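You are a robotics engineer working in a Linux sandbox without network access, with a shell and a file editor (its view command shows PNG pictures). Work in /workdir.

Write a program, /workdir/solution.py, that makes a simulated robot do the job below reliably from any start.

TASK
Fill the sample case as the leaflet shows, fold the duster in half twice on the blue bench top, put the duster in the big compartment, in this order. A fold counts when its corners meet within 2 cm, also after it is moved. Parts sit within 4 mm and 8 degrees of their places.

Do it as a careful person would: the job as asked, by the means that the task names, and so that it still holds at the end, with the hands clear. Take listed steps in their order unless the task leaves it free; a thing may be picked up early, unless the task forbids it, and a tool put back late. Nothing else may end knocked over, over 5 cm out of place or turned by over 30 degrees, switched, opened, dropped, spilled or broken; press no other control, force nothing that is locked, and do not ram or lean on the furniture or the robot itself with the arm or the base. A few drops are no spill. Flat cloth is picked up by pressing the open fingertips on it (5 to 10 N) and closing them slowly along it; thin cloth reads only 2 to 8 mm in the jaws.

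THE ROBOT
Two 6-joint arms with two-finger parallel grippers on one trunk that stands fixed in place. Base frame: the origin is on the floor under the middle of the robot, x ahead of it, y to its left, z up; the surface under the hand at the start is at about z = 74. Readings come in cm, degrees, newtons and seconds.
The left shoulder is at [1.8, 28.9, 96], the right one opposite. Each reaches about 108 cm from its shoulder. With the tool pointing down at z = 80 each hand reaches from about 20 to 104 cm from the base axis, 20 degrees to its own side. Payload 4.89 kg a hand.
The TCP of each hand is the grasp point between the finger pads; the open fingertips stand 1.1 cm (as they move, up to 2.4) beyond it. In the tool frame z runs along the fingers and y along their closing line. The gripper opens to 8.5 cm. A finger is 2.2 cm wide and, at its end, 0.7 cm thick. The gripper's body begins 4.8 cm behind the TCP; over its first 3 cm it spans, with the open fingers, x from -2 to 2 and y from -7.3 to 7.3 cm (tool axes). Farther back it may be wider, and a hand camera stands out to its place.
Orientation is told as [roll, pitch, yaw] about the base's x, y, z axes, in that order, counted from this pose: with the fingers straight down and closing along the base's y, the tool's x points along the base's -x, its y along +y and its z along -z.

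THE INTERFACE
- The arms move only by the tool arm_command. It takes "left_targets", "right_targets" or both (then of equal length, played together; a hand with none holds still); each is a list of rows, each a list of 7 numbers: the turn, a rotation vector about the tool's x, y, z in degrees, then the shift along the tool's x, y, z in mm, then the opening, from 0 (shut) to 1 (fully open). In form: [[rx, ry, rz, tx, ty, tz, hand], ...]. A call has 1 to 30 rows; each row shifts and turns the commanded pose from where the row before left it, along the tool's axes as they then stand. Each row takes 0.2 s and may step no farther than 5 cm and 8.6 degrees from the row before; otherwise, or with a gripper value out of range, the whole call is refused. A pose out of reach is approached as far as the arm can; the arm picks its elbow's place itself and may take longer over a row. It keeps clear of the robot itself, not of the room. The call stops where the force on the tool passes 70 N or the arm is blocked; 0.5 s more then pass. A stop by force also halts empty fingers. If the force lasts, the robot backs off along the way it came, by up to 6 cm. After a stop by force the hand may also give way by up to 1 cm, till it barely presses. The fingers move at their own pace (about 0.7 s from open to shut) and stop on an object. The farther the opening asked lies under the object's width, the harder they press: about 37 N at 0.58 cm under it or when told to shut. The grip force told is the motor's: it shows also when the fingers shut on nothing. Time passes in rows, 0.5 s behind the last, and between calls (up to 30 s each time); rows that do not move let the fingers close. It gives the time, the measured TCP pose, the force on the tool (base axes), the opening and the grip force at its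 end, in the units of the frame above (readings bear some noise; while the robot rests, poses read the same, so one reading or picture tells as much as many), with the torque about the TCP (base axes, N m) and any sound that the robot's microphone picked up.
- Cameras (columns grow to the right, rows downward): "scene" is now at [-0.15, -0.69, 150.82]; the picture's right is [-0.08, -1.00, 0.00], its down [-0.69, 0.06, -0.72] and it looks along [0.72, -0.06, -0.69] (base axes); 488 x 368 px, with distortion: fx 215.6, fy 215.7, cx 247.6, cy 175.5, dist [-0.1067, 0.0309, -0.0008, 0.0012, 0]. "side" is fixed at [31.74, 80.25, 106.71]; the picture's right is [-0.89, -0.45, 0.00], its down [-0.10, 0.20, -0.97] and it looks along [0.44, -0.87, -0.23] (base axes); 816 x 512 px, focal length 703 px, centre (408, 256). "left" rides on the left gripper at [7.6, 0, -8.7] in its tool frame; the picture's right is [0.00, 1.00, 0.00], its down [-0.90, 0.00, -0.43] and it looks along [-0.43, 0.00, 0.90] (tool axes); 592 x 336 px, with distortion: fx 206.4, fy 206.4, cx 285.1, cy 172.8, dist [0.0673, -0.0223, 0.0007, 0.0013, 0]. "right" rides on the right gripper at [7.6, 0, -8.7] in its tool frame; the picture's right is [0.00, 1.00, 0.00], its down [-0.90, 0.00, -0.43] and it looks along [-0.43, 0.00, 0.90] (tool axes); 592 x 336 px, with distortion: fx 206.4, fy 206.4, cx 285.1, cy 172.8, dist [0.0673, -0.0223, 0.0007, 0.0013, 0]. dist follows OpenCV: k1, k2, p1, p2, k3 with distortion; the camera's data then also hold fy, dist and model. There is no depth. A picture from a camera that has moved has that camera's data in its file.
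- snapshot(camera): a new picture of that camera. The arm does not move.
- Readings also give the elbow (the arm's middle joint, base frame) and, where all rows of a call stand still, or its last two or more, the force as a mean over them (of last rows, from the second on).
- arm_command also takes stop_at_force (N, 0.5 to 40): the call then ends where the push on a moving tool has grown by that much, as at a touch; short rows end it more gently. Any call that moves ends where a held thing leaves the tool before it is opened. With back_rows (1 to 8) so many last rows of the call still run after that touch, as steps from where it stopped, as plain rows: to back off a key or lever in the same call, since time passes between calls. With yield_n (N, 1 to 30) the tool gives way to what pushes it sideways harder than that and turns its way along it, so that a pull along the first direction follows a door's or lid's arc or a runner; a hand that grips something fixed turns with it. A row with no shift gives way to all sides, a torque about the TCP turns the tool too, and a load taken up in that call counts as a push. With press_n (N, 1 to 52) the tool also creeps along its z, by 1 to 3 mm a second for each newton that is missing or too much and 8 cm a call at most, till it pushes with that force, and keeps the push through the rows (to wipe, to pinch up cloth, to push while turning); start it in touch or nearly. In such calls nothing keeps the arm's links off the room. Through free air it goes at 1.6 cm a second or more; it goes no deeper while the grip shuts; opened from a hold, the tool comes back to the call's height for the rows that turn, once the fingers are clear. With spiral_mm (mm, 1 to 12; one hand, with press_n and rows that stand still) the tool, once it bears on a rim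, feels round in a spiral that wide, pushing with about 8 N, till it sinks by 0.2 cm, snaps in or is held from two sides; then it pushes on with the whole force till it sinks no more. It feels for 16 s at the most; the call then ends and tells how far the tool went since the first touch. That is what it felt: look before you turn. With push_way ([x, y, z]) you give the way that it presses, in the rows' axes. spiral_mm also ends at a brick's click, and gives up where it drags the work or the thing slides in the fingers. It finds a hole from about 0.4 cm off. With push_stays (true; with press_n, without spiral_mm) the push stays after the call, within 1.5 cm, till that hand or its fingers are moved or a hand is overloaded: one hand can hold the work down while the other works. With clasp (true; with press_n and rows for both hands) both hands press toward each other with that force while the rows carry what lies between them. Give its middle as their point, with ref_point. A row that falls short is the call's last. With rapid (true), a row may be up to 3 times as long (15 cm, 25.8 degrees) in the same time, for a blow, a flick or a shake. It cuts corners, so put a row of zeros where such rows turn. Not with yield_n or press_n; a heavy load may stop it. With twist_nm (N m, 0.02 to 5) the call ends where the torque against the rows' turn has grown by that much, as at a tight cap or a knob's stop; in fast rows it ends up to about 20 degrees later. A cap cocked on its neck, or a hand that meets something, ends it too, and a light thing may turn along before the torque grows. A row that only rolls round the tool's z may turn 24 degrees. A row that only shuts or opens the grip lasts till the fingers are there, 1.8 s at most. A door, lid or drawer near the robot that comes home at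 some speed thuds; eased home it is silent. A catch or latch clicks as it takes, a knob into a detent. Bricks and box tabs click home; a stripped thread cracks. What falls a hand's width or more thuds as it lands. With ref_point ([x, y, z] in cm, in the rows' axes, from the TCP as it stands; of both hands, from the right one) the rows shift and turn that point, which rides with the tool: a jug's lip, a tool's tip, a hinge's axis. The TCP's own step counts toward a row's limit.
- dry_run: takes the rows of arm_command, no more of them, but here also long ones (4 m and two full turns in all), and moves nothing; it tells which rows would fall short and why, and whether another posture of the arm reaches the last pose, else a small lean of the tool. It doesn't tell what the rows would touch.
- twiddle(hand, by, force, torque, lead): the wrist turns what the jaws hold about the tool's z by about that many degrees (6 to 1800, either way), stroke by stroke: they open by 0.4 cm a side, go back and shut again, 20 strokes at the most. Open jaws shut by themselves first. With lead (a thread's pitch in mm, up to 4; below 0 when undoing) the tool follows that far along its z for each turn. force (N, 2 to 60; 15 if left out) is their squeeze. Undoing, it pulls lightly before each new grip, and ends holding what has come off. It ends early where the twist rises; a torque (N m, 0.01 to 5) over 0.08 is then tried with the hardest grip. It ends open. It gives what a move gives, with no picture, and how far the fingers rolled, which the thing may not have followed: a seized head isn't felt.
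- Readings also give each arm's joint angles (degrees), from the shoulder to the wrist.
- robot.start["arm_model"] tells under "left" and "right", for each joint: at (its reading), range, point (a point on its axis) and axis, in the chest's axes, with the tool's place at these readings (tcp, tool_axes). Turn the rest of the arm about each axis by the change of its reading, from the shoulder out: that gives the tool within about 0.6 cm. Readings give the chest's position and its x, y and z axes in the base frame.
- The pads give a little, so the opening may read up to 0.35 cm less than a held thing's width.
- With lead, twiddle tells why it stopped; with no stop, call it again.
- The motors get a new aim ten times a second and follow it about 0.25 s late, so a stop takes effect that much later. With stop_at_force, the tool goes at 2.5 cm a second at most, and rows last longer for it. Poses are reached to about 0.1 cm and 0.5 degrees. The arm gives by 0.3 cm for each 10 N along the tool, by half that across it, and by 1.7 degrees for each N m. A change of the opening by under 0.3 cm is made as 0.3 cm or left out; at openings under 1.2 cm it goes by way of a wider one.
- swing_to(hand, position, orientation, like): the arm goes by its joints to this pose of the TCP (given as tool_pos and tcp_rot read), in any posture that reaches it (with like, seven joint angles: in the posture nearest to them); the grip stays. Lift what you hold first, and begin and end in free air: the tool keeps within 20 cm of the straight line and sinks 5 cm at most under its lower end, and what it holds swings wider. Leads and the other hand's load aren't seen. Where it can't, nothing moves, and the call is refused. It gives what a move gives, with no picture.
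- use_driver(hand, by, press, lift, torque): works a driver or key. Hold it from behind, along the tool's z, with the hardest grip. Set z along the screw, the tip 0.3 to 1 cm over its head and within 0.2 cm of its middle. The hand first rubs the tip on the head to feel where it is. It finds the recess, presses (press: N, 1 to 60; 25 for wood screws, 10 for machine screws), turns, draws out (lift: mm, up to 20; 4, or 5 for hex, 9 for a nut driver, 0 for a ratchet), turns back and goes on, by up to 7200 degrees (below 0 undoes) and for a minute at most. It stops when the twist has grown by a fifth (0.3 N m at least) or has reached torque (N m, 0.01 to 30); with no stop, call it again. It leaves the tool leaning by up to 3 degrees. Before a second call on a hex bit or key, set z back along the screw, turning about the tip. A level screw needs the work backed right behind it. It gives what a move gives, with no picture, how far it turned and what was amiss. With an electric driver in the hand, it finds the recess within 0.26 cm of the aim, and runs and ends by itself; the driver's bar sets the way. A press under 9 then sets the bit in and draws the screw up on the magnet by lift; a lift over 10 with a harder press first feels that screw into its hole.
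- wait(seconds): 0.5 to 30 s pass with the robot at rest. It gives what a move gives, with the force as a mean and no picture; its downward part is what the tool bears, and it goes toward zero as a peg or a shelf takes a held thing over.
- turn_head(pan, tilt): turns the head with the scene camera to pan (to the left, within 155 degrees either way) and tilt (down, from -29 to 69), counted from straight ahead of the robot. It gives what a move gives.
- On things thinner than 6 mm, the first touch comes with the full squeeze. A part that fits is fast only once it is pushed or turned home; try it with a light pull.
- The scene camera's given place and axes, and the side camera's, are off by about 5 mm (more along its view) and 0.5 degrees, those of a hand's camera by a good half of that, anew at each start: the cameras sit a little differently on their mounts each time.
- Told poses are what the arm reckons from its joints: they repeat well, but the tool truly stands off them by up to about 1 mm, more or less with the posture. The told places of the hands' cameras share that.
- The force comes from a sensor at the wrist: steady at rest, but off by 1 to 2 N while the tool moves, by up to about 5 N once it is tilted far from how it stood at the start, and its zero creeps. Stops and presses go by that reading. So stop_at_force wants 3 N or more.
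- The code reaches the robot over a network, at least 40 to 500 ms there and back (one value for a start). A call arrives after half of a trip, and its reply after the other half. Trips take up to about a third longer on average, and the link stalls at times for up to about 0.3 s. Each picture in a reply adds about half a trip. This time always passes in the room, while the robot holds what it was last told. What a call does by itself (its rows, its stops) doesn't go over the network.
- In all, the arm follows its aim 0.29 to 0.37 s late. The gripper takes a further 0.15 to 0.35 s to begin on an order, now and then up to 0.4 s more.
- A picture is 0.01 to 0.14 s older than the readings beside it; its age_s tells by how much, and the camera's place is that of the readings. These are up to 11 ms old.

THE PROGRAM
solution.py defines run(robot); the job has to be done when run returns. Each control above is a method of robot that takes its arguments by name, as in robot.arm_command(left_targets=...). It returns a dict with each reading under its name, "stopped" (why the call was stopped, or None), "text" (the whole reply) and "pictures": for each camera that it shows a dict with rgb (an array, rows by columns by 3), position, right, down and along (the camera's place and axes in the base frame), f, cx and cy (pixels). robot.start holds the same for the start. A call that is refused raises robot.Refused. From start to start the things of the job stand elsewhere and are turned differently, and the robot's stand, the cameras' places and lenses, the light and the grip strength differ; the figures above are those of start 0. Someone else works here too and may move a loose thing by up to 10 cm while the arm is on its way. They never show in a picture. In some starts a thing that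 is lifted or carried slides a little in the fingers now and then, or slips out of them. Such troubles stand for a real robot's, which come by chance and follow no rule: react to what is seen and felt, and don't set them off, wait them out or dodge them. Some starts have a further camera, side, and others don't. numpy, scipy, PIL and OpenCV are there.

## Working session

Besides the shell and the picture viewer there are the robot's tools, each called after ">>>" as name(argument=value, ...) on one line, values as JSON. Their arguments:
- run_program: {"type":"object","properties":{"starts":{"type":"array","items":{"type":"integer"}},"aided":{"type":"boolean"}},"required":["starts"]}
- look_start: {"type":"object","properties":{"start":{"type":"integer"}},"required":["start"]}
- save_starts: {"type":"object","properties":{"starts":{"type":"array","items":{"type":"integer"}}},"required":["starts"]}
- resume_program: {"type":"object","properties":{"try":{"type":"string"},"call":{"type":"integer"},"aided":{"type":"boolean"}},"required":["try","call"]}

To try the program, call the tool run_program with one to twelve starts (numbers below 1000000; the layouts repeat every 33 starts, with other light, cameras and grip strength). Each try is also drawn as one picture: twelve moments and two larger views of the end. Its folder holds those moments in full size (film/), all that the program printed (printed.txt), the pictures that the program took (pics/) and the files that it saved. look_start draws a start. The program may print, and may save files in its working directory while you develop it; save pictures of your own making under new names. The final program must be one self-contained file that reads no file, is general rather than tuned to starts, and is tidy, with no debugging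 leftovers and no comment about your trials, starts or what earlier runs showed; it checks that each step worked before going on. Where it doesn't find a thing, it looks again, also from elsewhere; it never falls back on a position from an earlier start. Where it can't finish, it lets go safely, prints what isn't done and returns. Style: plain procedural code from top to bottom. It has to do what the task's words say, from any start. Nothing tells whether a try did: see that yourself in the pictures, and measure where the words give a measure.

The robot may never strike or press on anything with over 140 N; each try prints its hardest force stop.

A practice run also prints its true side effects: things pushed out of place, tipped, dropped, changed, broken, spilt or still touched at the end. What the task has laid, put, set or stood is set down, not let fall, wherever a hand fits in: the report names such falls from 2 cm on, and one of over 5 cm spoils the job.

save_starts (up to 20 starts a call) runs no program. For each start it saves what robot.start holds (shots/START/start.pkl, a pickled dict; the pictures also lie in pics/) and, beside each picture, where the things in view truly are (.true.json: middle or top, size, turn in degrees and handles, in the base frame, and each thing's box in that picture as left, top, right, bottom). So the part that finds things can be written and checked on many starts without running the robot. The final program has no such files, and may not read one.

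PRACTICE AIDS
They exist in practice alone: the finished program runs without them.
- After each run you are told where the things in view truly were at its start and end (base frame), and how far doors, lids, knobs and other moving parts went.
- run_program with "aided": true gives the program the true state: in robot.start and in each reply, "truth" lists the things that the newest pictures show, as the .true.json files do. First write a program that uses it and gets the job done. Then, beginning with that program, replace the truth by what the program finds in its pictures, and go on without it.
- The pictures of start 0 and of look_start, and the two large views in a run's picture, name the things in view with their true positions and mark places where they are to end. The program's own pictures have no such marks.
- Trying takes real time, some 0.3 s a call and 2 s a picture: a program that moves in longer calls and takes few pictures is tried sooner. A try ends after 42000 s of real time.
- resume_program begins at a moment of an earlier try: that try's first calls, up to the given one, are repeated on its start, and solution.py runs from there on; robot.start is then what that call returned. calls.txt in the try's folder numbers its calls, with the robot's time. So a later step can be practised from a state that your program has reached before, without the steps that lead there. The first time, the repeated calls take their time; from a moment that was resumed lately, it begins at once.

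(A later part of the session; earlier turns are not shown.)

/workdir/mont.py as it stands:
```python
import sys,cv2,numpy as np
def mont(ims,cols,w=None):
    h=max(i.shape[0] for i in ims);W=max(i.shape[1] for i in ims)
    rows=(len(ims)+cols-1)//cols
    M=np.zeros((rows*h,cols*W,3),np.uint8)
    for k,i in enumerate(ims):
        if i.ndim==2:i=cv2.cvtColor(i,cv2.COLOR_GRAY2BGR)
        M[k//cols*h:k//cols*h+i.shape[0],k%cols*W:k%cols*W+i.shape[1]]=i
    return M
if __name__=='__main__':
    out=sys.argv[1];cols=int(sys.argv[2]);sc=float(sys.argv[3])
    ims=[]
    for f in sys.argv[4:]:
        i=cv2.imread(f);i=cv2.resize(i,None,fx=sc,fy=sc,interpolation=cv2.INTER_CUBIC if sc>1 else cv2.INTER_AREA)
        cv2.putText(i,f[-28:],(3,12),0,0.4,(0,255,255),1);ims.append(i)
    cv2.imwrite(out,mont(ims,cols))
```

View /workdir/tmp/a.png

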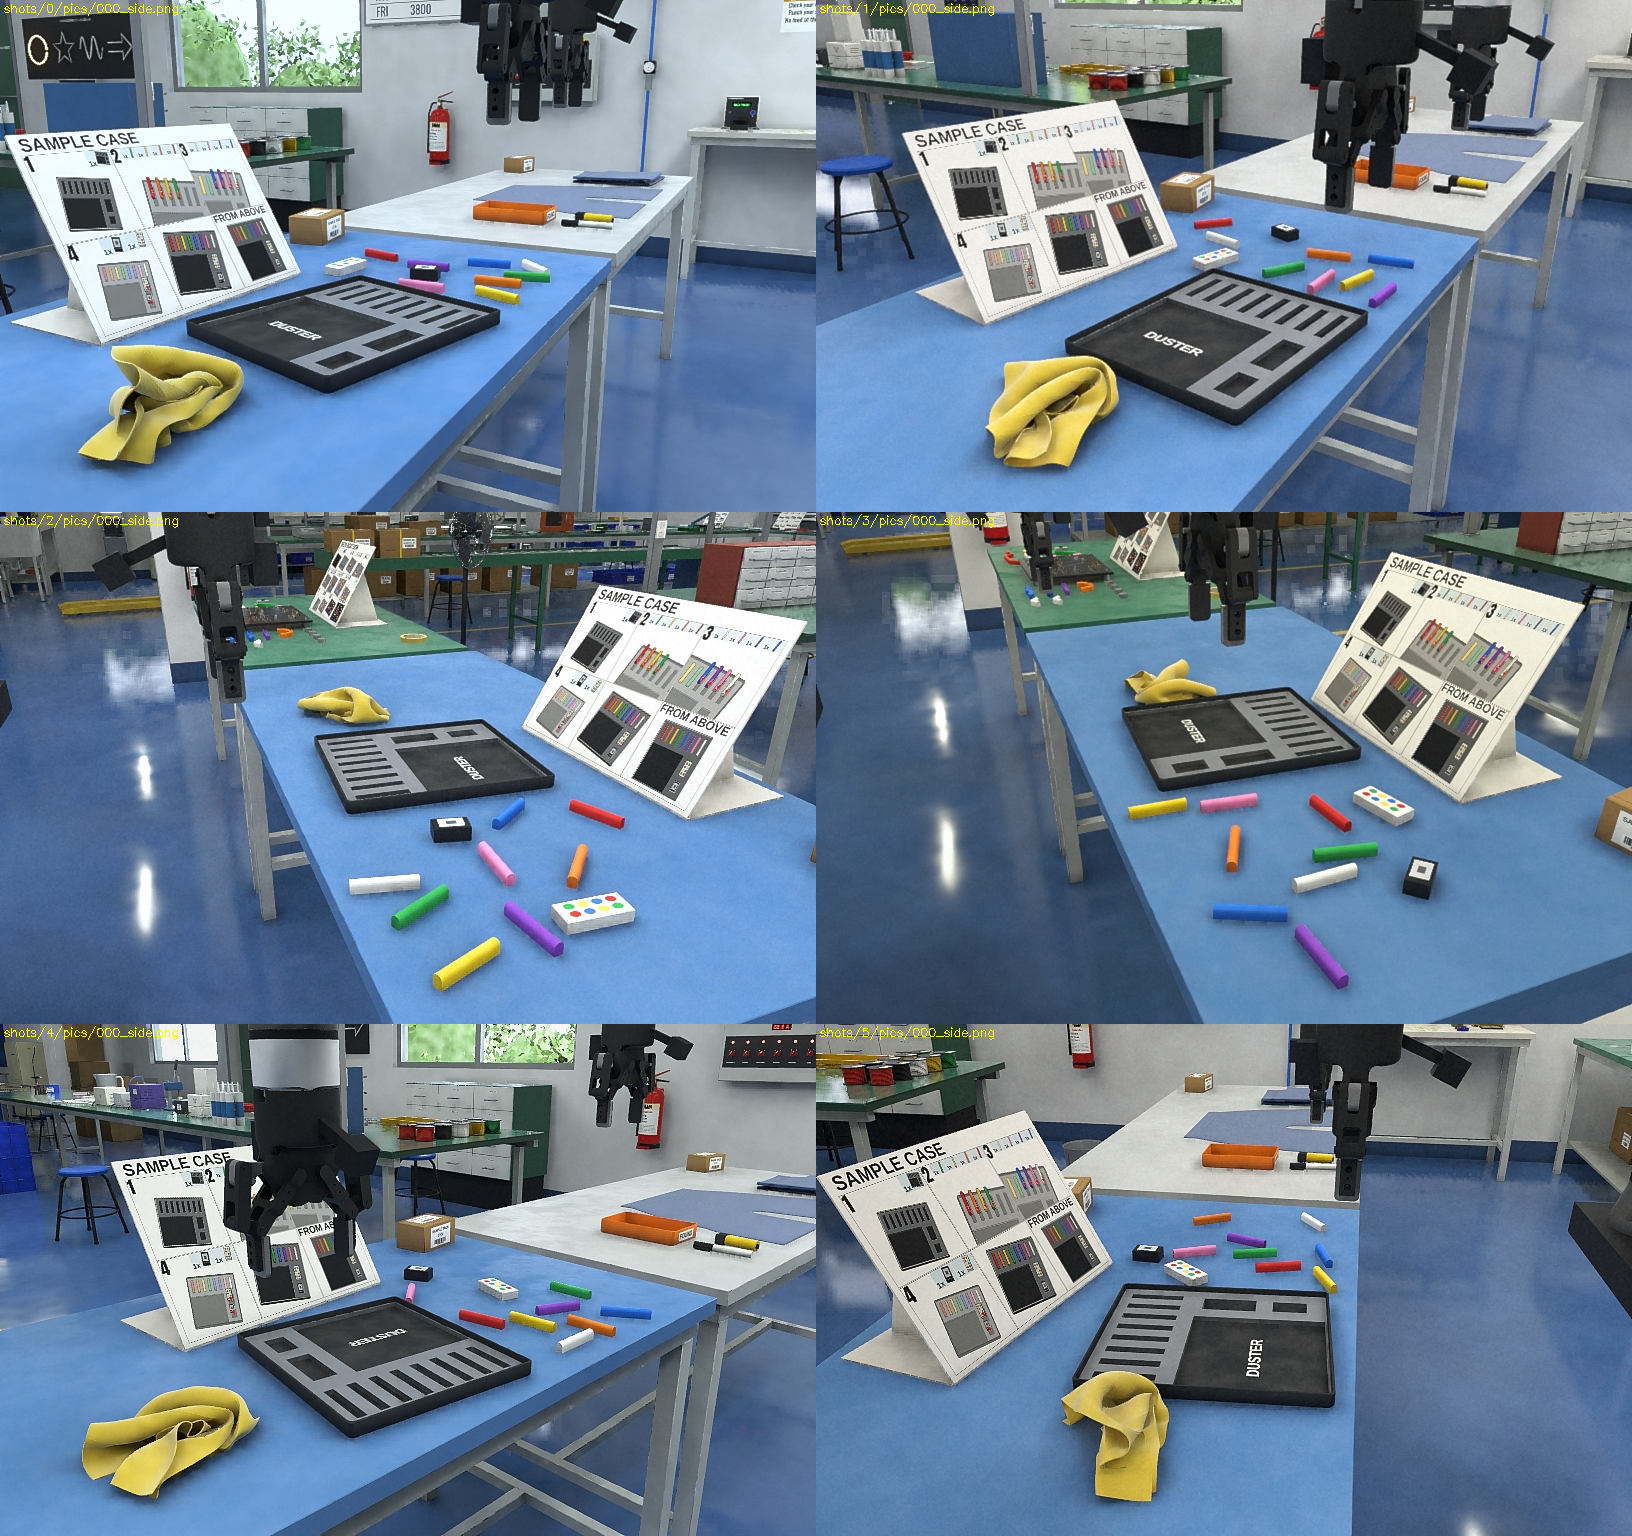

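View /workdir/tmp/b.png

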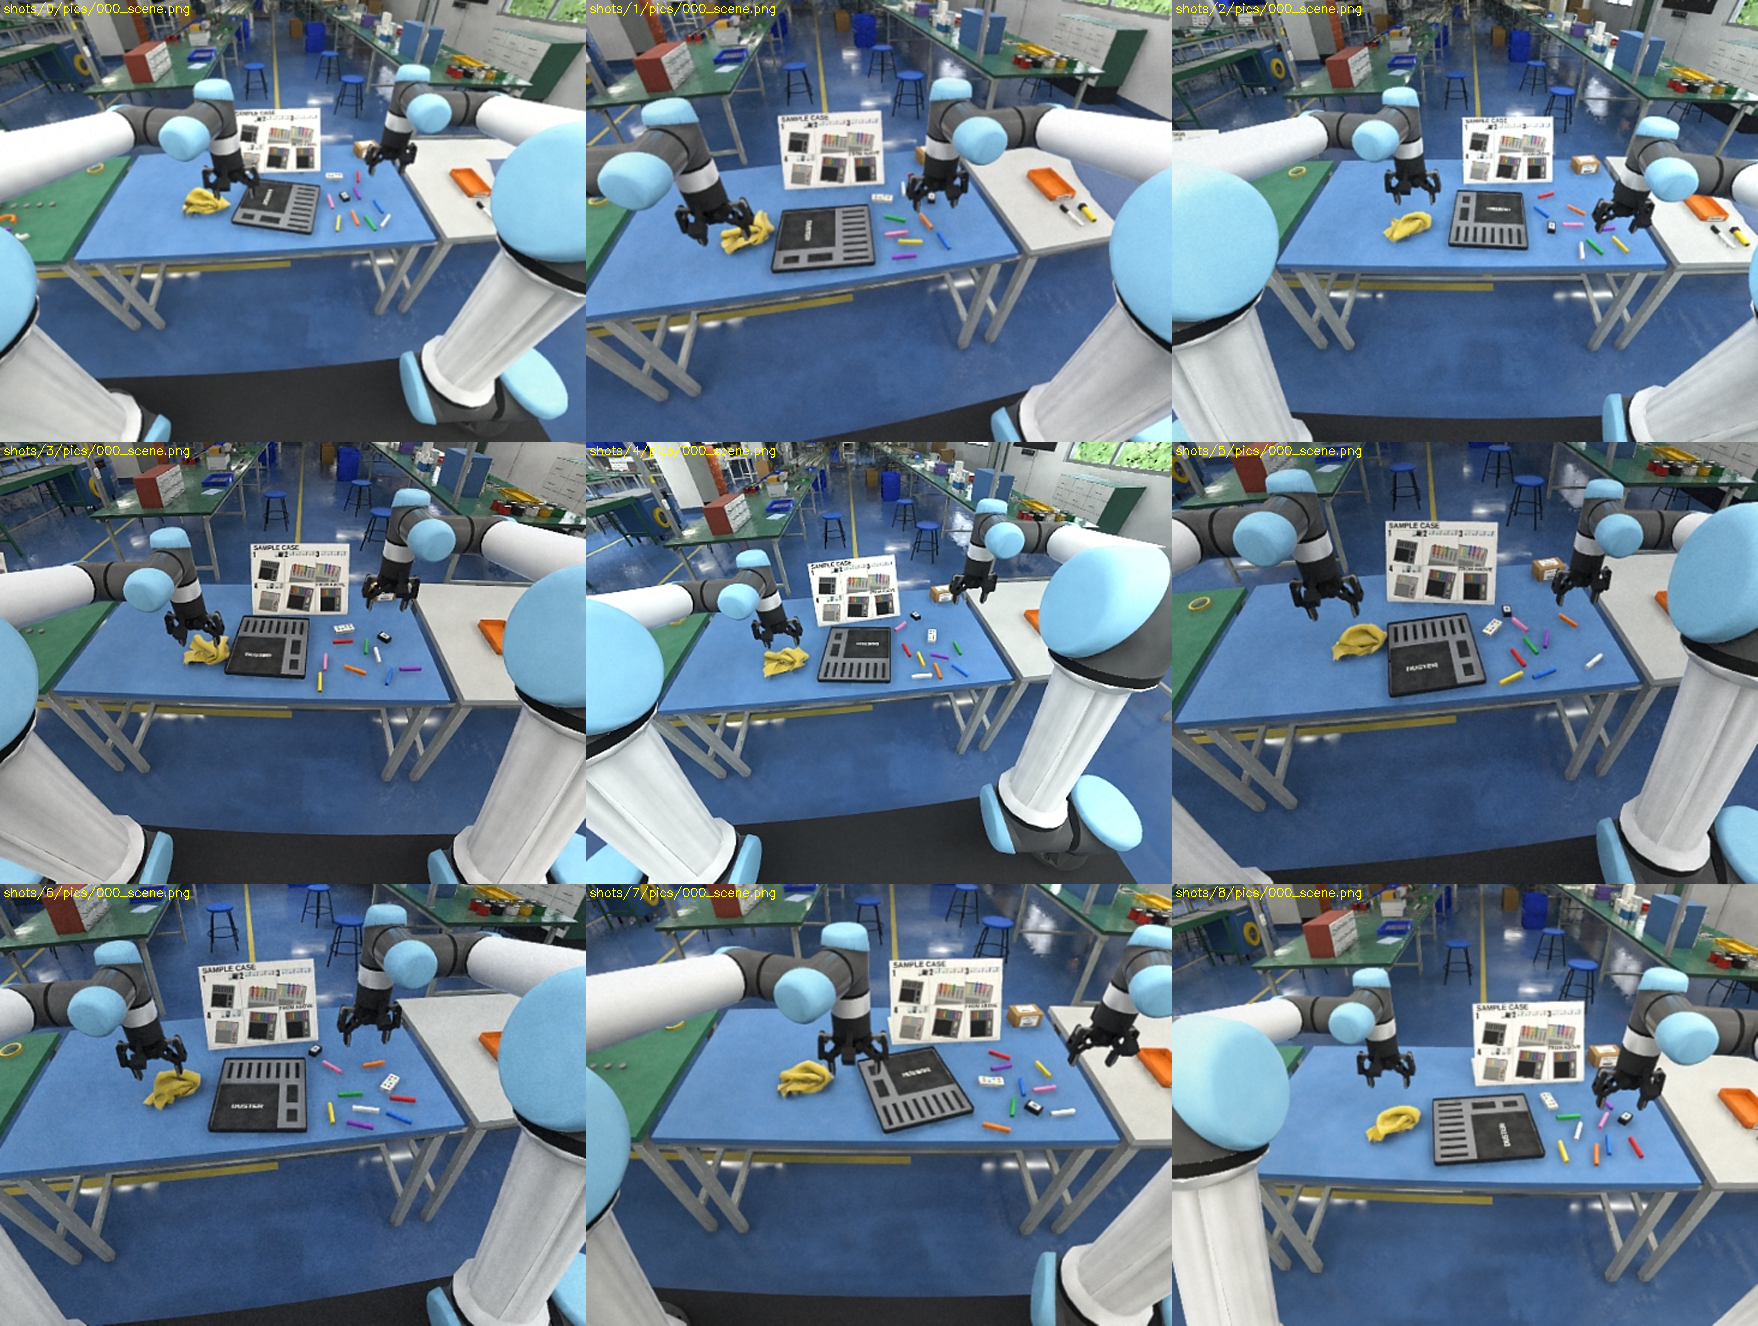

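```bash
cd /workdir; python3 -c "
import cv2
i=cv2.imread('shots/2/pics/000_side.png')[60:320,500:816]
a=cv2.resize(i,None,fx=3.5,fy=3.5,interpolation=cv2.INTER_CUBIC)
cv2.imwrite('tmp/a.png',a)
"; python3 mont.py tmp/b.png 4 0.6 shots/{6,7,8,9,10,11,12,13,14,15,16,17,18,19,20,21,22,23,24,25}/pics/000_side.png; for s in 0 1 2 3 4; do python3 -c "
import json
for t in json.load(open('shots/$s/pics/000_scene.true.json'))['things']:
    if t['name']=='duster':print(t)"; done
```

```text
{'name': 'duster', 'centre': [82.5, 32.8, 76.4], 'corners': [[91.5, 28.5, 74.5], [83.6, 42.7, 75.2], [78.6, 42.4, 76.4], [83.4, 22.0, 74.1]], 'top_z': 82.3, 'own_corners': [[78.6, 42.4, 76.4], [83.4, 36.8, 74.1], [91.5, 28.5, 74.5], [81.4, 40.2, 76.4]], 'lies_open': 0.2, 'box': [151, 156, 192, 180]}
{'name': 'duster', 'centre': [82.9, 30.2, 75.7], 'corners': [[95.3, 25.2, 74.1], [83.8, 39.0, 77.4], [75.4, 36.2, 74.1], [79.7, 23.7, 77.3]], 'top_z': 79.1, 'own_corners': [[76.9, 37.6, 76.3], [81.6, 33.3, 74.1], [95.3, 25.2, 74.1], [80.9, 38.0, 76.2]], 'lies_open': 0.27, 'box': [112, 175, 157, 213]}
{'name': 'duster', 'centre': [81.3, 24.0, 75.8], 'corners': [[90.7, 19.8, 74.1], [78.9, 33.4, 74.1], [73.0, 28.1, 75.6], [84.8, 15.6, 76.0]], 'top_z': 80.1, 'own_corners': [[74.3, 30.8, 76.3], [80.1, 27.3, 74.1], [90.6, 23.6, 74.5], [74.4, 30.2, 74.9]], 'lies_open': 0.21, 'box': [176, 176, 216, 202]}
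{'name': 'duster', 'centre': [77.5, 35.8, 75.7], 'corners': [[86.7, 29.9, 75.2], [82.8, 44.5, 75.0], [72.0, 44.6, 74.7], [74.8, 28.1, 76.5]], 'top_z': 78.8, 'own_corners': [[72.0, 44.6, 74.7], [77.5, 39.4, 74.1], [86.7, 32.3, 74.1], [81.7, 45.0, 74.3]], 'lies_open': 0.25, 'box': [152, 160, 192, 186]}
{'name': 'duster', 'centre': [77.2, 32.3, 75.7], 'corners': [[87.4, 28.3, 74.6], [80.4, 42.0, 74.9], [69.1, 39.5, 75.6], [76.0, 23.3, 74.8]], 'top_z': 79.0, 'own_corners': [[69.1, 39.5, 75.6], [76.3, 36.0, 74.1], [87.4, 28.3, 74.6], [77.7, 42.0, 74.1]], 'lies_open': 0.27, 'box': [148, 171, 185, 197]}
```

View /workdir/tmp/a.png

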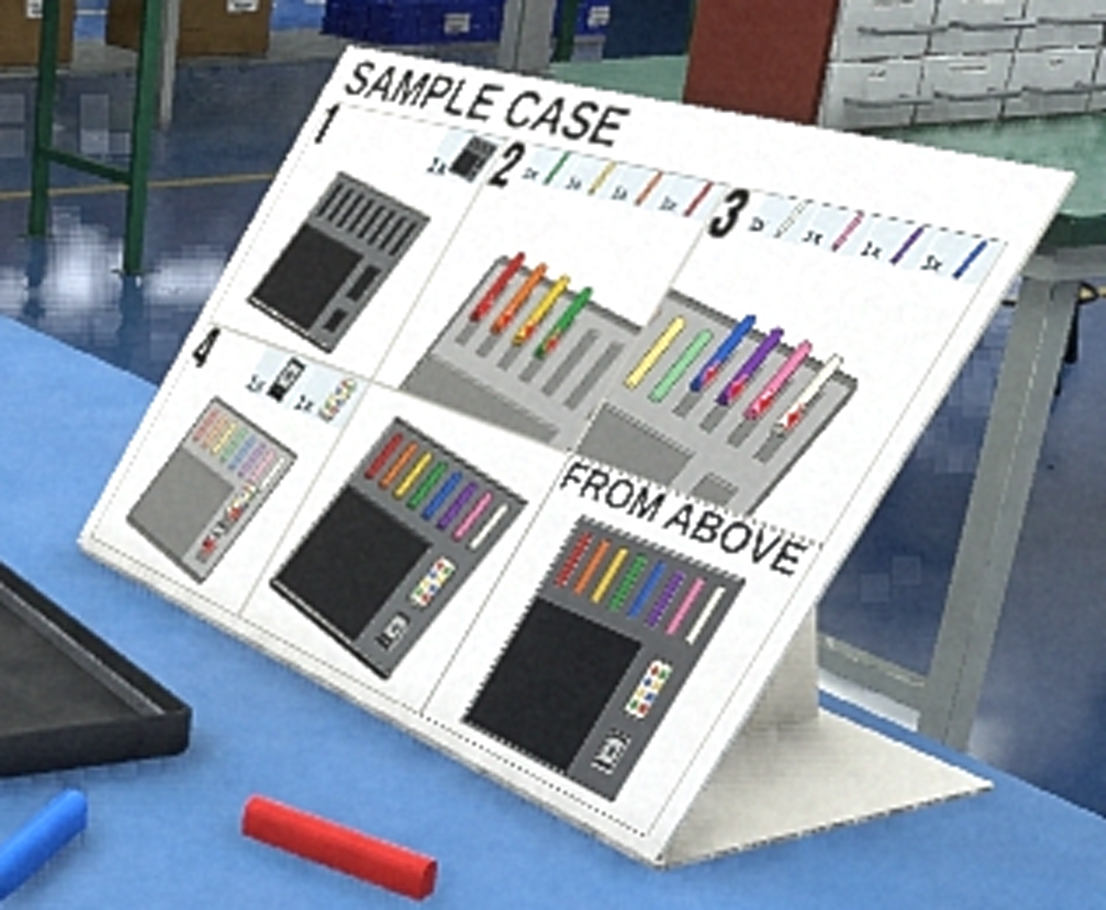

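View /workdir/tmp/b.png

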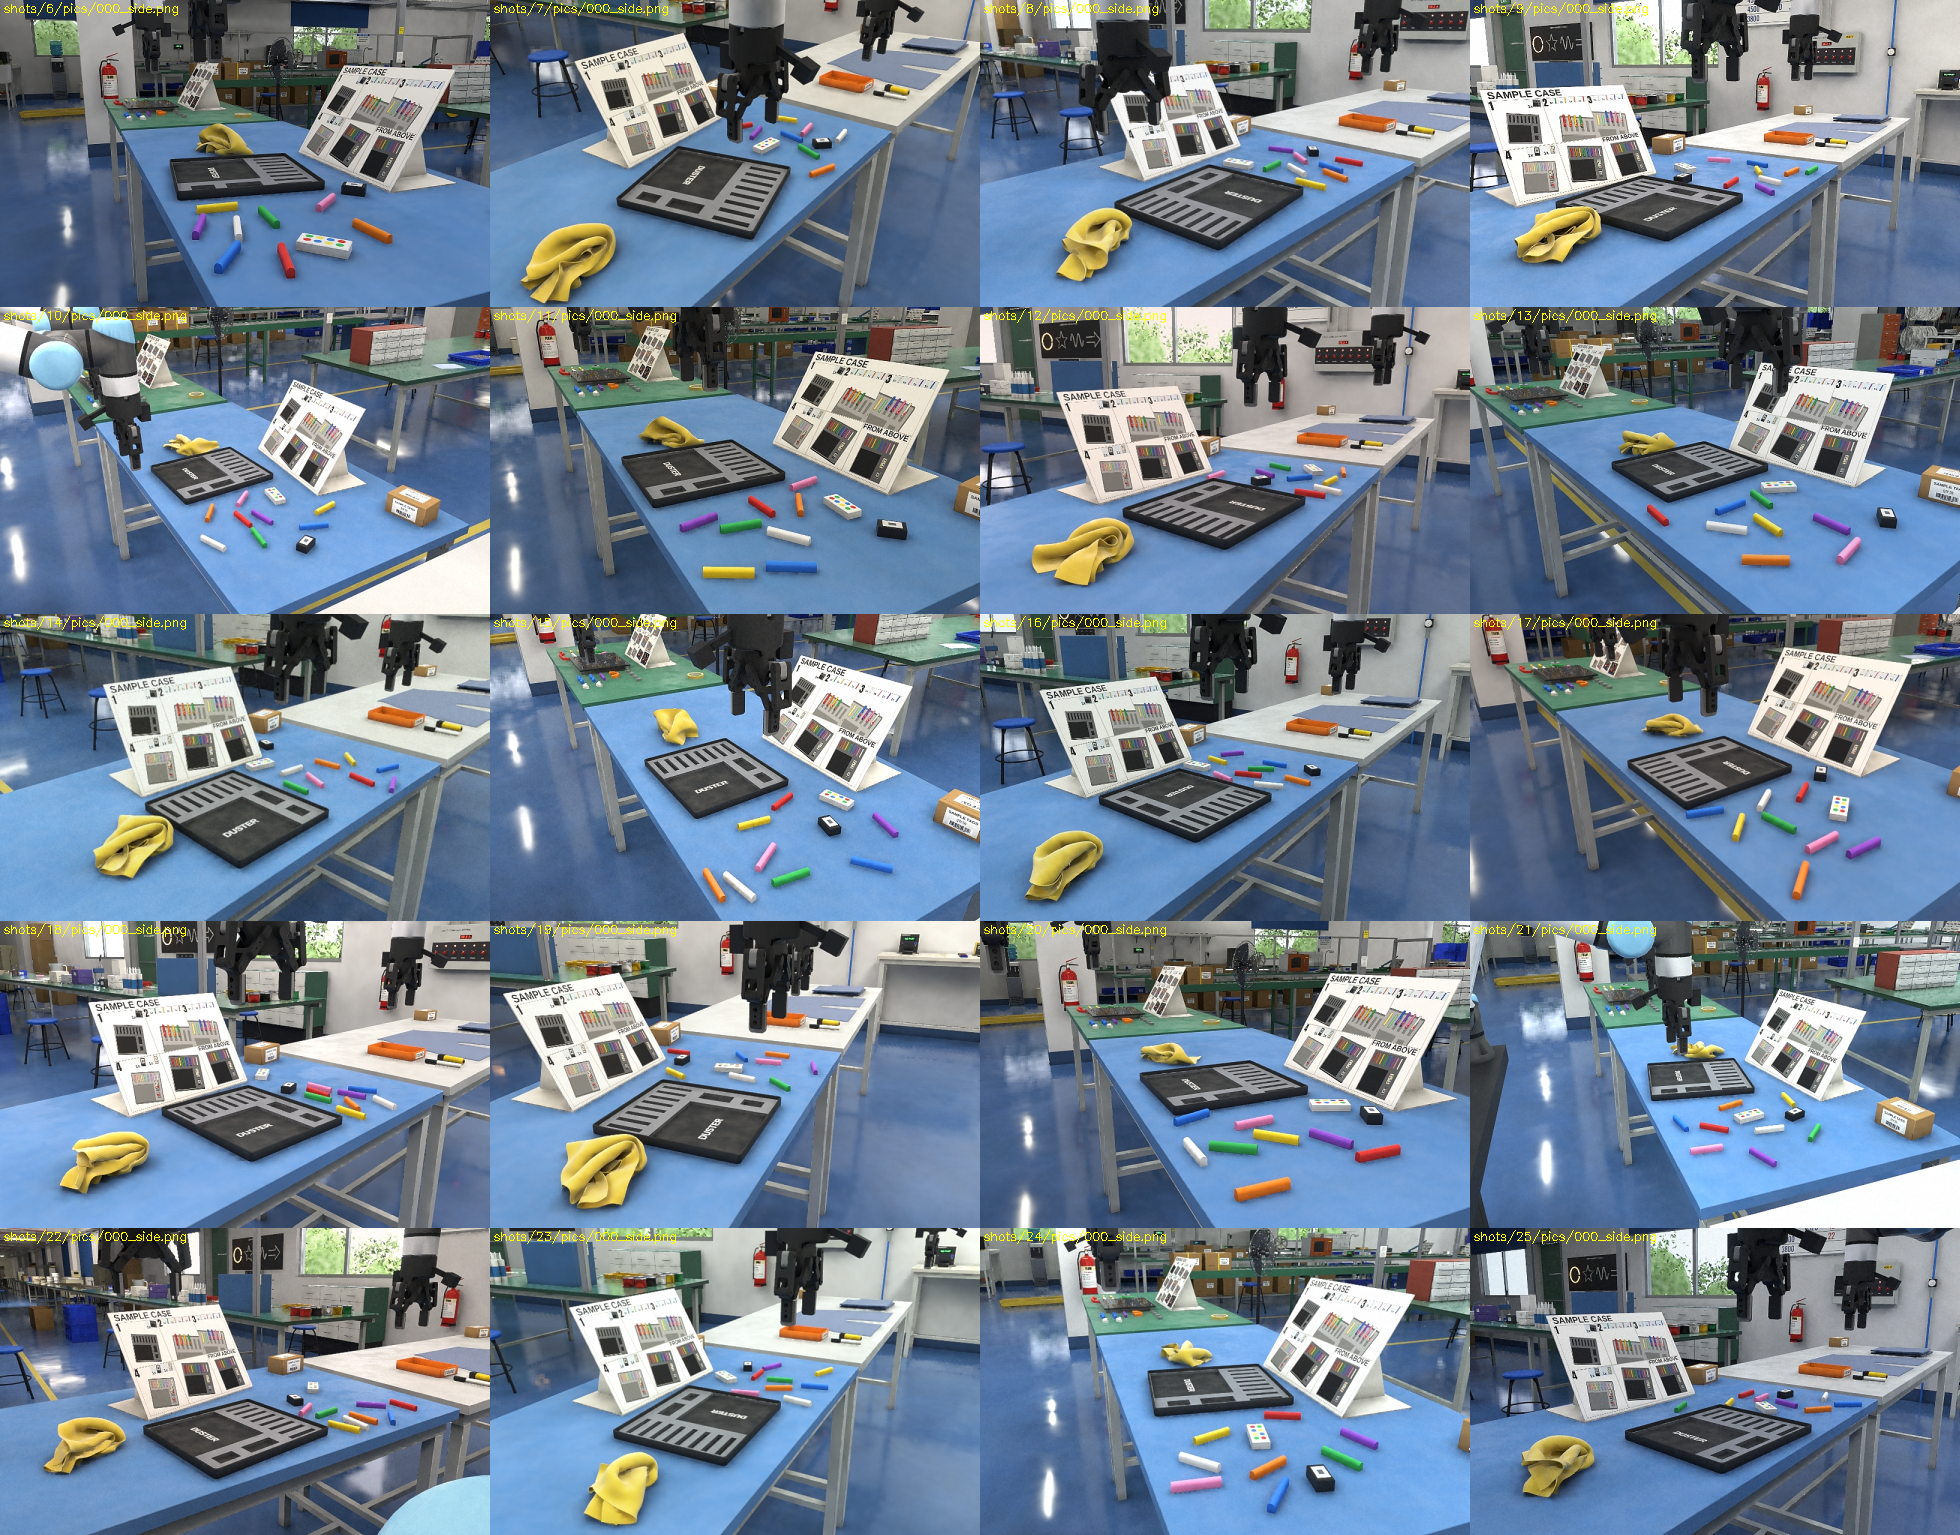

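```bash
cd /workdir; mkdir -p dev; cat > dev/base0.py <<'E'
import time, pickle
import cv2
import numpy as np
from scipy.spatial.transform import Rotation as Rot

DOWN = np.diag([-1.0, 1.0, -1.0])
S = {}

def rot(yaw=0.0, pitch=0.0, roll=0.0):
    return Rot.from_euler('xyz', [roll, pitch, yaw], degrees=True).as_matrix() @ DOWN

def pose(hand):
    st = S['st']
    r = st[hand + '_tcp_rot']
    return np.array(st[hand + '_tool_pos'], float), rot(r[2], r[1], r[0])

def call(name, **kw):
    t = time.time()
    r = getattr(S['robot'], name)(**kw)
    if 'left_tool_pos' in r or 'right_tool_pos' in r:
        S['st'] = {**S['st'], **r}
    if S.get('verbose'):
        print('>>', name, 'real %.1f' % (time.time() - t), 'sim', r.get('time_s'), 'stopped', r.get('stopped'), list(r.get('pictures', {})))
    return r

def rows_to(p, R, q, Q, grip, n):
    dv = Rot.from_matrix(R.T @ Q).as_rotvec() / n
    out = []
    for i in range(n):
        Ri = R @ Rot.from_rotvec(dv * i).as_matrix()
        out.append([*np.degrees(dv), *(Ri.T @ (q - p) * 10 / n), grip])
    return [[float(v) for v in r] for r in out]

def move(step=4.0, turn=8.0, opts={}, **targets):
    """targets: hand=[(p,R,grip),...]"""
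    hands = list(targets)
    cur = {h: pose(h) for h in hands}
    rows = {h: [] for h in hands}
    for k in range(len(targets[hands[0]])):
        n = 1
        tg = {}
        for h in hands:
            q, Q, g = targets[h][k]
            q = cur[h][0] if q is None else np.array(q, float)
            Q = cur[h][1] if Q is None else Q
            g = S['grip'][h] if g is None else g
            S['grip'][h] = g
            tg[h] = q, Q, g
            ang = np.degrees(Rot.from_matrix(cur[h][1].T @ Q).magnitude())
            n = max(n, int(np.ceil(np.linalg.norm(q - cur[h][0]) / step)), int(np.ceil(ang / turn)))
        for h in hands:
            rows[h] += rows_to(*cur[h], *tg[h], n)
            cur[h] = tg[h][:2]
    r = None
    N = len(rows[hands[0]])
    for i in range(0, N, 30):
        r = call('arm_command', **{h + '_targets': rows[h][i:i + 30] for h in hands}, **opts)
        if r['stopped']:
            break
    return r

def snap(cam, name=None):
    r = call('snapshot', camera=cam)
    p = r['pictures'][cam]
    if name:
        pickle.dump({'pic': p, 'st': {k: v for k, v in S['st'].items() if k not in ('pictures', 'text')}, 'truth': r.get('truth')}, open(name + '.pkl', 'wb'))
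    return p

def duster(r=None):
    r = r or S['st']
    for t in r.get('truth') or []:
        if t['name'] == 'duster':
            return t

def init(robot):
    S['robot'] = robot
    S['st'] = dict(robot.start)
    S['grip'] = {h: min(1.0, robot.start[h + '_finger_gap'] / 8.5) for h in ('left', 'right')}
E
cat > dev/e1.py <<'E'
def run(robot):
    import os
    init(robot); S['verbose']=True
    print(os.getcwd(), os.listdir('.'))
    print(type(robot.start['truth']), robot.start['truth'])
    r=move(left=[((78,33,90),rot(0),1)], right=[((76,-32,90),rot(0),1)])
    print(r['text']); print(r.keys())
    snap('left','a_left'); snap('right','a_right')
    r=move(left=[((78,50,100),rot(30),1)], right=[((75,0,92),rot(0,-10),1)])
    print(r['text'])
    snap('right','b_right')
    r=move(right=[((92,-5,92),rot(0,-35),1)])
    print(r['text'])
    snap('right','c_right')
    r=call('dry_run',right_targets=[[0,0,0,-300,0,0,1]])
    print(r)
E
cat dev/base0.py dev/e1.py > solution.py
```

```text
(no output)
```

>>> run_program(starts=[0], aided=true)

```text
start 0: the program ran to its end; ended at 10 s after 8 calls; force stops 0; side effects: none; picture: runs/003_start0/film.png
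truly, at the start (base frame, cm): sample case middle [81.7, 0.9, 75.1], turned 165.0 degrees; neon sample middle [98.4, -38.3, 74.8], turned -103.0 degrees; neon sample middle [71.1, -30.1, 74.8], turned -85.0 degrees; neon sample middle [68.4, -22.5, 74.8], turned -107.0 degrees; neon sample middle [67.7, -35.6, 74.8], turned -75.0 degrees; neon sample middle [77.1, -41.9, 74.8], turned 101.0 degrees; neon sample middle [86.5, -34.9, 74.8], turned -86.0 degrees; neon sample middle [81.4, -21.8, 74.8], turned -87.0 degrees; neon sample middle [68.2, -42.1, 74.8], turned 48.0 degrees; remote middle [99.2, -26.6, 74.8], turned 173.0 degrees; battery pack middle [83.9, -28.3, 75.1], turned 105.0 degrees; duster middle [82.5, 32.8, 76.4], its own corners [[78.6, 42.4, 76.4], [83.4, 36.8, 74.1], [91.5, 28.5, 74.5], [81.4, 40.2, 76.4]], 20% lying open; blue bench top top [94.0, 10.0, 74.0], turned -90.0 degrees; big compartment top [87.2, 5.7, 74.5], turned 165.0 degrees
truly, at the end (base frame, cm): sample case middle [81.7, 0.9, 75.1], turned 165.0 degrees; neon sample middle [98.4, -38.3, 74.8], turned -103.0 degrees; neon sample middle [71.1, -30.1, 74.8], turned -85.0 degrees; neon sample middle [68.4, -22.5, 74.8], turned -107.0 degrees; neon sample middle [67.7, -35.6, 74.8], turned -75.0 degrees; neon sample middle [77.1, -41.9, 74.8], turned 101.0 degrees; neon sample middle [86.5, -34.9, 74.8], turned -86.0 degrees; neon sample middle [81.4, -21.8, 74.8], turned -87.0 degrees; neon sample middle [68.2, -42.1, 74.8], turned 48.0 degrees; remote middle [99.2, -26.6, 74.8], turned 173.0 degrees; battery pack middle [83.9, -28.3, 75.1], turned 105.0 degrees; duster middle [82.5, 32.8, 76.4], its own corners [[78.6, 42.4, 76.4], [83.4, 36.8, 74.1], [91.5, 28.5,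 74.5], [81.4, 40.2, 76.4]], 20% lying open; blue bench top top [94.0, 10.0, 74.0], turned -90.0 degrees; big compartment top [87.2, 5.7, 74.5], turned 165.0 degrees; leaflet middle [115.3, 0.1, 87.3], turned -92.0 degrees
_run real 1.1 sim None stopped None []
{'stopped': None, 'text': 'right hand would fall short: row 1 (row 1: joint 3 at its end (1 is at the shoulder); short by 18.7 cm and 0.0 degrees; no clear posture reaches the last pose from here)', 'right hand would fall short': 'row 1 (row 1: joint 3 at its end (1 is at the shoulder); short by 18.7 cm and 0.0 degrees; no clear posture reaches the last pose from here)', 'truth': [{'name': 'sample case', 'centre': [81.7, 0.9, 75.1], 'size': [29.0, 33.0, 2.2], 'yaw': 165.0, 'tilt': 0, 'foot_top_z': [74.0, 76.2]}, {'name': 'neon sample', 'centre': [98.4, -38.3, 74.8], 'size': [1.2, 8.0, 1.5], 'yaw': -103.0, 'tilt': 0, 'foot_top_z': [74.0, 75.5]}, {'name': 'neon sample', 'centre': [71.1, -30.1, 74.8], 'size': [1.2, 8.0, 1.5], 'yaw': -85.0, 'tilt': 0, 'foot_top_z': [74.0, 75.5]}, {'name': 'neon sample', 'centre': [68.4, -22.5, 74.8], 'size': [1.2, 8.0, 1.5], 'yaw': -107.0, 'tilt': 0, 'foot_top_z': [74.0, 75.5]}, {'name': 'neon sample', 'centre': [67.7, -35.6, 74.8], 'size': [1.2, 8.0, 1.5], 'yaw': -75.0, 'tilt': 0, 'foot_top_z': [74.0, 75.5]}, {'name': 'neon sample', 'centre': [77.1, -41.9, 74.8], 'size': [1.2, 8.0, 1.5], 'yaw': 101.0, 'tilt': 0, 'foot_top_z': [74.0, 75.5]}, {'name': 'neon sample', 'centre': [86.5, -34.9, 74.8], 'size': [1.2, 8.0, 1.5], 'yaw': -86.0, 'tilt': 0, 'foot_top_z': [74.0, 75.5]}, {'name': 'neon sample', 'centre': [81.4, -21.8, 74.8], 'size': [1.2, 8.0, 1.5], 'yaw': -87.0, 'tilt': 0, 'foot_top_z': [74.0, 75.5]}, {'name': 'neon sample', 'centre': [68.2, -42.1, 74.8], 'size': [1.2, 8.0, 1.5], 'yaw':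 48.0, 'tilt': 0, 'foot_top_z': [74.0, 75.5]}, {'name': 'remote', 'centre': [99.2, -26.6, 74.8], 'size': [3.4, 8.0, 1.7], 'yaw': 173.0, 'tilt': 0, 'foot_top_z': [74.0, 75.7]}, {'name': 'battery pack', 'centre': [83.9, -28.3, 75.1], 'size': [3.0, 5.0, 2.2], 'yaw': 105.0, 'tilt': 0, 'foot_top_z': [74.0, 76.2]}, {'name': 'duster', 'centre': [82.5, 32.8, 76.4], 'corners': [[91.5, 28.5, 74.5], [83.6, 42.7, 75.2], [78.6, 42.4, 76.4], [83.4, 22.0, 74.1]], 'top_z': 82.3, 'own_corners': [[78.6, 42.4, 76.4], [83.4, 36.8, 74.1], [91.5, 28.5, 74.5], [81.4, 40.2, 76.4]], 'lies_open': 0.2}, {'name': 'blue bench top', 'top': [94.0, 10.0, 74.0], 'size': [134.0, 66.0], 'yaw': -90.0}, {'name': 'big compartment', 'top': [87.2, 5.7, 74.5], 'size': [19.6, 19.6], 'yaw': 165.0}, {'name': 'leaflet', 'centre': [115.3, 0.1, 87.3], 'size': [42.0, 19.3, 26.5], 'yaw': -92.0, 'tilt': 0, 'foot_top_z': [74.0, 100.5]}], 'pictures': {}}
```

```bash
cd /workdir; ls -R runs; cut -c1-400 runs/003_start0/printed.txt; cat runs/003_start0/calls.txt | cut -c1-200
```

```text
runs:
003_start0

runs/003_start0:
a_left.pkl
a_right.pkl
b_right.pkl
c_right.pkl
calls.txt
film
film.png
pics
printed.txt
solution.py

runs/003_start0/film:
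00_0s.png
01_0s.png
02_0s.png
03_7s.png
04_7s.png
05_7s.png
06_7s.png
07_7s.png
08_7s.png
09_10s.png
10_10s.png
11_10s.png

runs/003_start0/pics:
000_left.json
000_left.png
000_right.json
000_right.png
000_scene.json
000_scene.png
000_side.json
000_side.png
002_left.json
002_left.png
003_right.json
003_right.png
006_right.json
006_right.png
008_right.json
008_right.png
/workdir/runs/003_start0 ['.link', 'solution.py', 'printed.txt', 'pics']
<class 'list'> [{'name': 'sample case', 'centre': [81.7, 0.9, 75.1], 'size': [29.0, 33.0, 2.2], 'yaw': 165.0, 'tilt': 0, 'foot_top_z': [74.0, 76.2]}, {'name': 'neon sample', 'centre': [98.4, -38.3, 74.8], 'size': [1.2, 8.0, 1.5], 'yaw': -103.0, 'tilt': 0, 'foot_top_z': [74.0, 75.5]}, {'name': 'neon sample', 'centre': [71.1, -30.1, 74.8], 'size': [1.2, 8.0, 1.5], 'yaw': -85.0, 'tilt': 0, 'foot_top_
>> arm_command real 6.4 sim 2.7 stopped None []
time_s: 2.7
left_tool_pos: [78.0, 33.09, 89.97]
left_tcp_rot: [-0.1, 0.1, 0.0]
left_wrist_force: [0.1, -0.4, 0.0]
left_wrist_torque: [0.05, 0.0, 0.01]
left_finger_gap: 8.51
left_grip_force: 0.1
left_joint angles: [-3.6, 36.8, 0.0, 77.0, 113.8, 89.9, -3.6]
left_elbow: [31.4, 42.89, 130.0]
right_tool_pos: [76.03, -32.01, 90.02]
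right_tcp_rot: [0.0, -0.1, 0.0]
right_wrist_force: [-0.2, -0.9, 0.5]
right_wrist_torque: [0.13, -0.03, 0.0]
right_finger_gap: 8.51
right_grip_force: 0.1
right_joint angles: [-2.8, 34.4, 0.0, 81.0, 115.5, 90.0, -2.8]
right_elbow: [29.99, -42.51, 131.11]
left joints allow a turn about the tool's z of: [170.0, -170.0]
right joints allow a turn about the tool's z of: [170.0, -170.0]
chest position: [0.0, -0.01, 95.98]
chest axes: [[1.0, 0.0001, -0.0001], [-0.0001, 1.0, 0.0], [0.0001, 0.0, 1.0]]
head pan, tilt: [-4.7, 43.9]
dict_keys(['stopped', 'text', 'time_s', 'left_tool_pos', 'left_tcp_rot', 'left_wrist_force', 'left_wrist_torque', 'left_finger_gap', 'left_grip_force', 'left_joint angles', 'left_elbow', 'right_tool_pos', 'right_tcp_rot', 'right_wrist_force', 'right_wrist_torque', 'right_finger_gap', 'right_grip_force', 'right_joint angles', 'right_elbow', "left joints allow a turn about the tool's z of", "right j
>> snapshot real 1.7 sim None stopped None ['left']
>> snapshot real 2.2 sim None stopped None ['right']
>> arm_command real 7.7 sim 6.6 stopped None []
time_s: 6.6
left_tool_pos: [77.98, 49.94, 100.09]
left_tcp_rot: [0.0, -0.1, 29.9]
left_wrist_force: [0.1, -0.1, -0.1]
left_wrist_torque: [0.01, 0.0, -0.02]
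left_finger_gap: 8.51
left_grip_force: 0.1
left_joint angles: [-17.0, 32.3, 0.0, 69.0, 101.3, 90.0, 12.9]
left_elbow: [27.92, 48.0, 131.89]
right_tool_pos: [75.06, 0.07, 91.96]
right_tcp_rot: [-0.1, -9.8, -0.2]
right_wrist_force: [-0.7, -0.5, 0.6]
right_wrist_torque: [0.06, -0.11, 0.02]
right_finger_gap: 8.51
right_grip_force: 0.0
right_joint angles: [23.0, 43.5, 0.0, 65.2, 117.7, 93.9, 22.9]
right_elbow: [32.71, -29.9, 126.81]
left joints allow a turn about the tool's z of: [180.0, -160.0]
right joints allow a turn about the tool's z of: [150.0, -190.0]
chest position: [-0.01, -0.02, 95.98]
chest axes: [[1.0, 0.0002, 0.0], [-0.0002, 1.0, 0.0001], [0.0, -0.0001, 1.0]]
head pan, tilt: [-4.7, 43.9]
>> snapshot real 2.9 sim None stopped None ['right']
>> arm_command real 6.3 sim 9.0 stopped None []
time_s: 9.0
left_tool_pos: [77.98, 49.96, 100.08]
left_tcp_rot: [0.0, -0.1, 29.8]
left_wrist_force: [0.0, 0.4, 0.0]
left_wrist_torque: [-0.05, 0.0, -0.02]
left_finger_gap: 8.51
left_grip_force: 0.1
left_joint angles: [-17.0, 32.2, 0.0, 69.0, 101.4, 90.0, 12.9]
left_elbow: [27.92, 48.0, 131.89]
right_tool_pos: [91.98, -5.0, 92.07]
right_tcp_rot: [-0.1, -34.7, 0.1]
right_wrist_force: [-2.0, 0.0, 1.7]
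right_wrist_torque: [-0.01, -0.17, 0.02]
right_finger_gap: 8.51
right_grip_force: 0.2
right_joint angles: [17.6, 55.3, 0.0, 55.2, 143.9, 99.9, 14.5]
right_elbow: [39.09, -30.81, 120.18]
right joints allow a turn about the tool's z of: [160.0, -190.0]
chest position: [0.0, -0.02, 95.98]
chest axes: [[1.0, 0.0, -0.0001], [0.0, 1.0, 0.0], [0.0001, 0.0, 1.0]]
head pan, tilt: [-4.7, 43.9]
>> snapshot real 2.3 sim None stopped None ['right']
>> dry_run real 1.1 sim None stopped None []
{'stopped': None, 'text': 'right hand would fall short: row 1 (row 1: joint 3 at its end (1 is at the shoulder); short by 18.7 cm and 0.0 degrees; no clear posture reaches the last pose from here)', 'right hand would fall short': 'row 1 (row 1: joint 3 at its end (1 is at the shoulder); short by 18.7 cm and 0.0 degrees; no clear posture reaches the last pose from here)', 'truth': [{'name': 'sample
1 2.7 s arm_command
2 3.0 s snapshot
3 3.5 s snapshot
4 6.6 s arm_command
5 6.9 s snapshot
6 9.0 s arm_command
7 9.3 s snapshot
8 9.8 s dry_run
```

```bash
cd /workdir; python3 mont.py tmp/a.png 2 1.6 runs/003_start0/pics/00{2_left,3_right,6_right,8_right}.png
```

```text
(no output)
```

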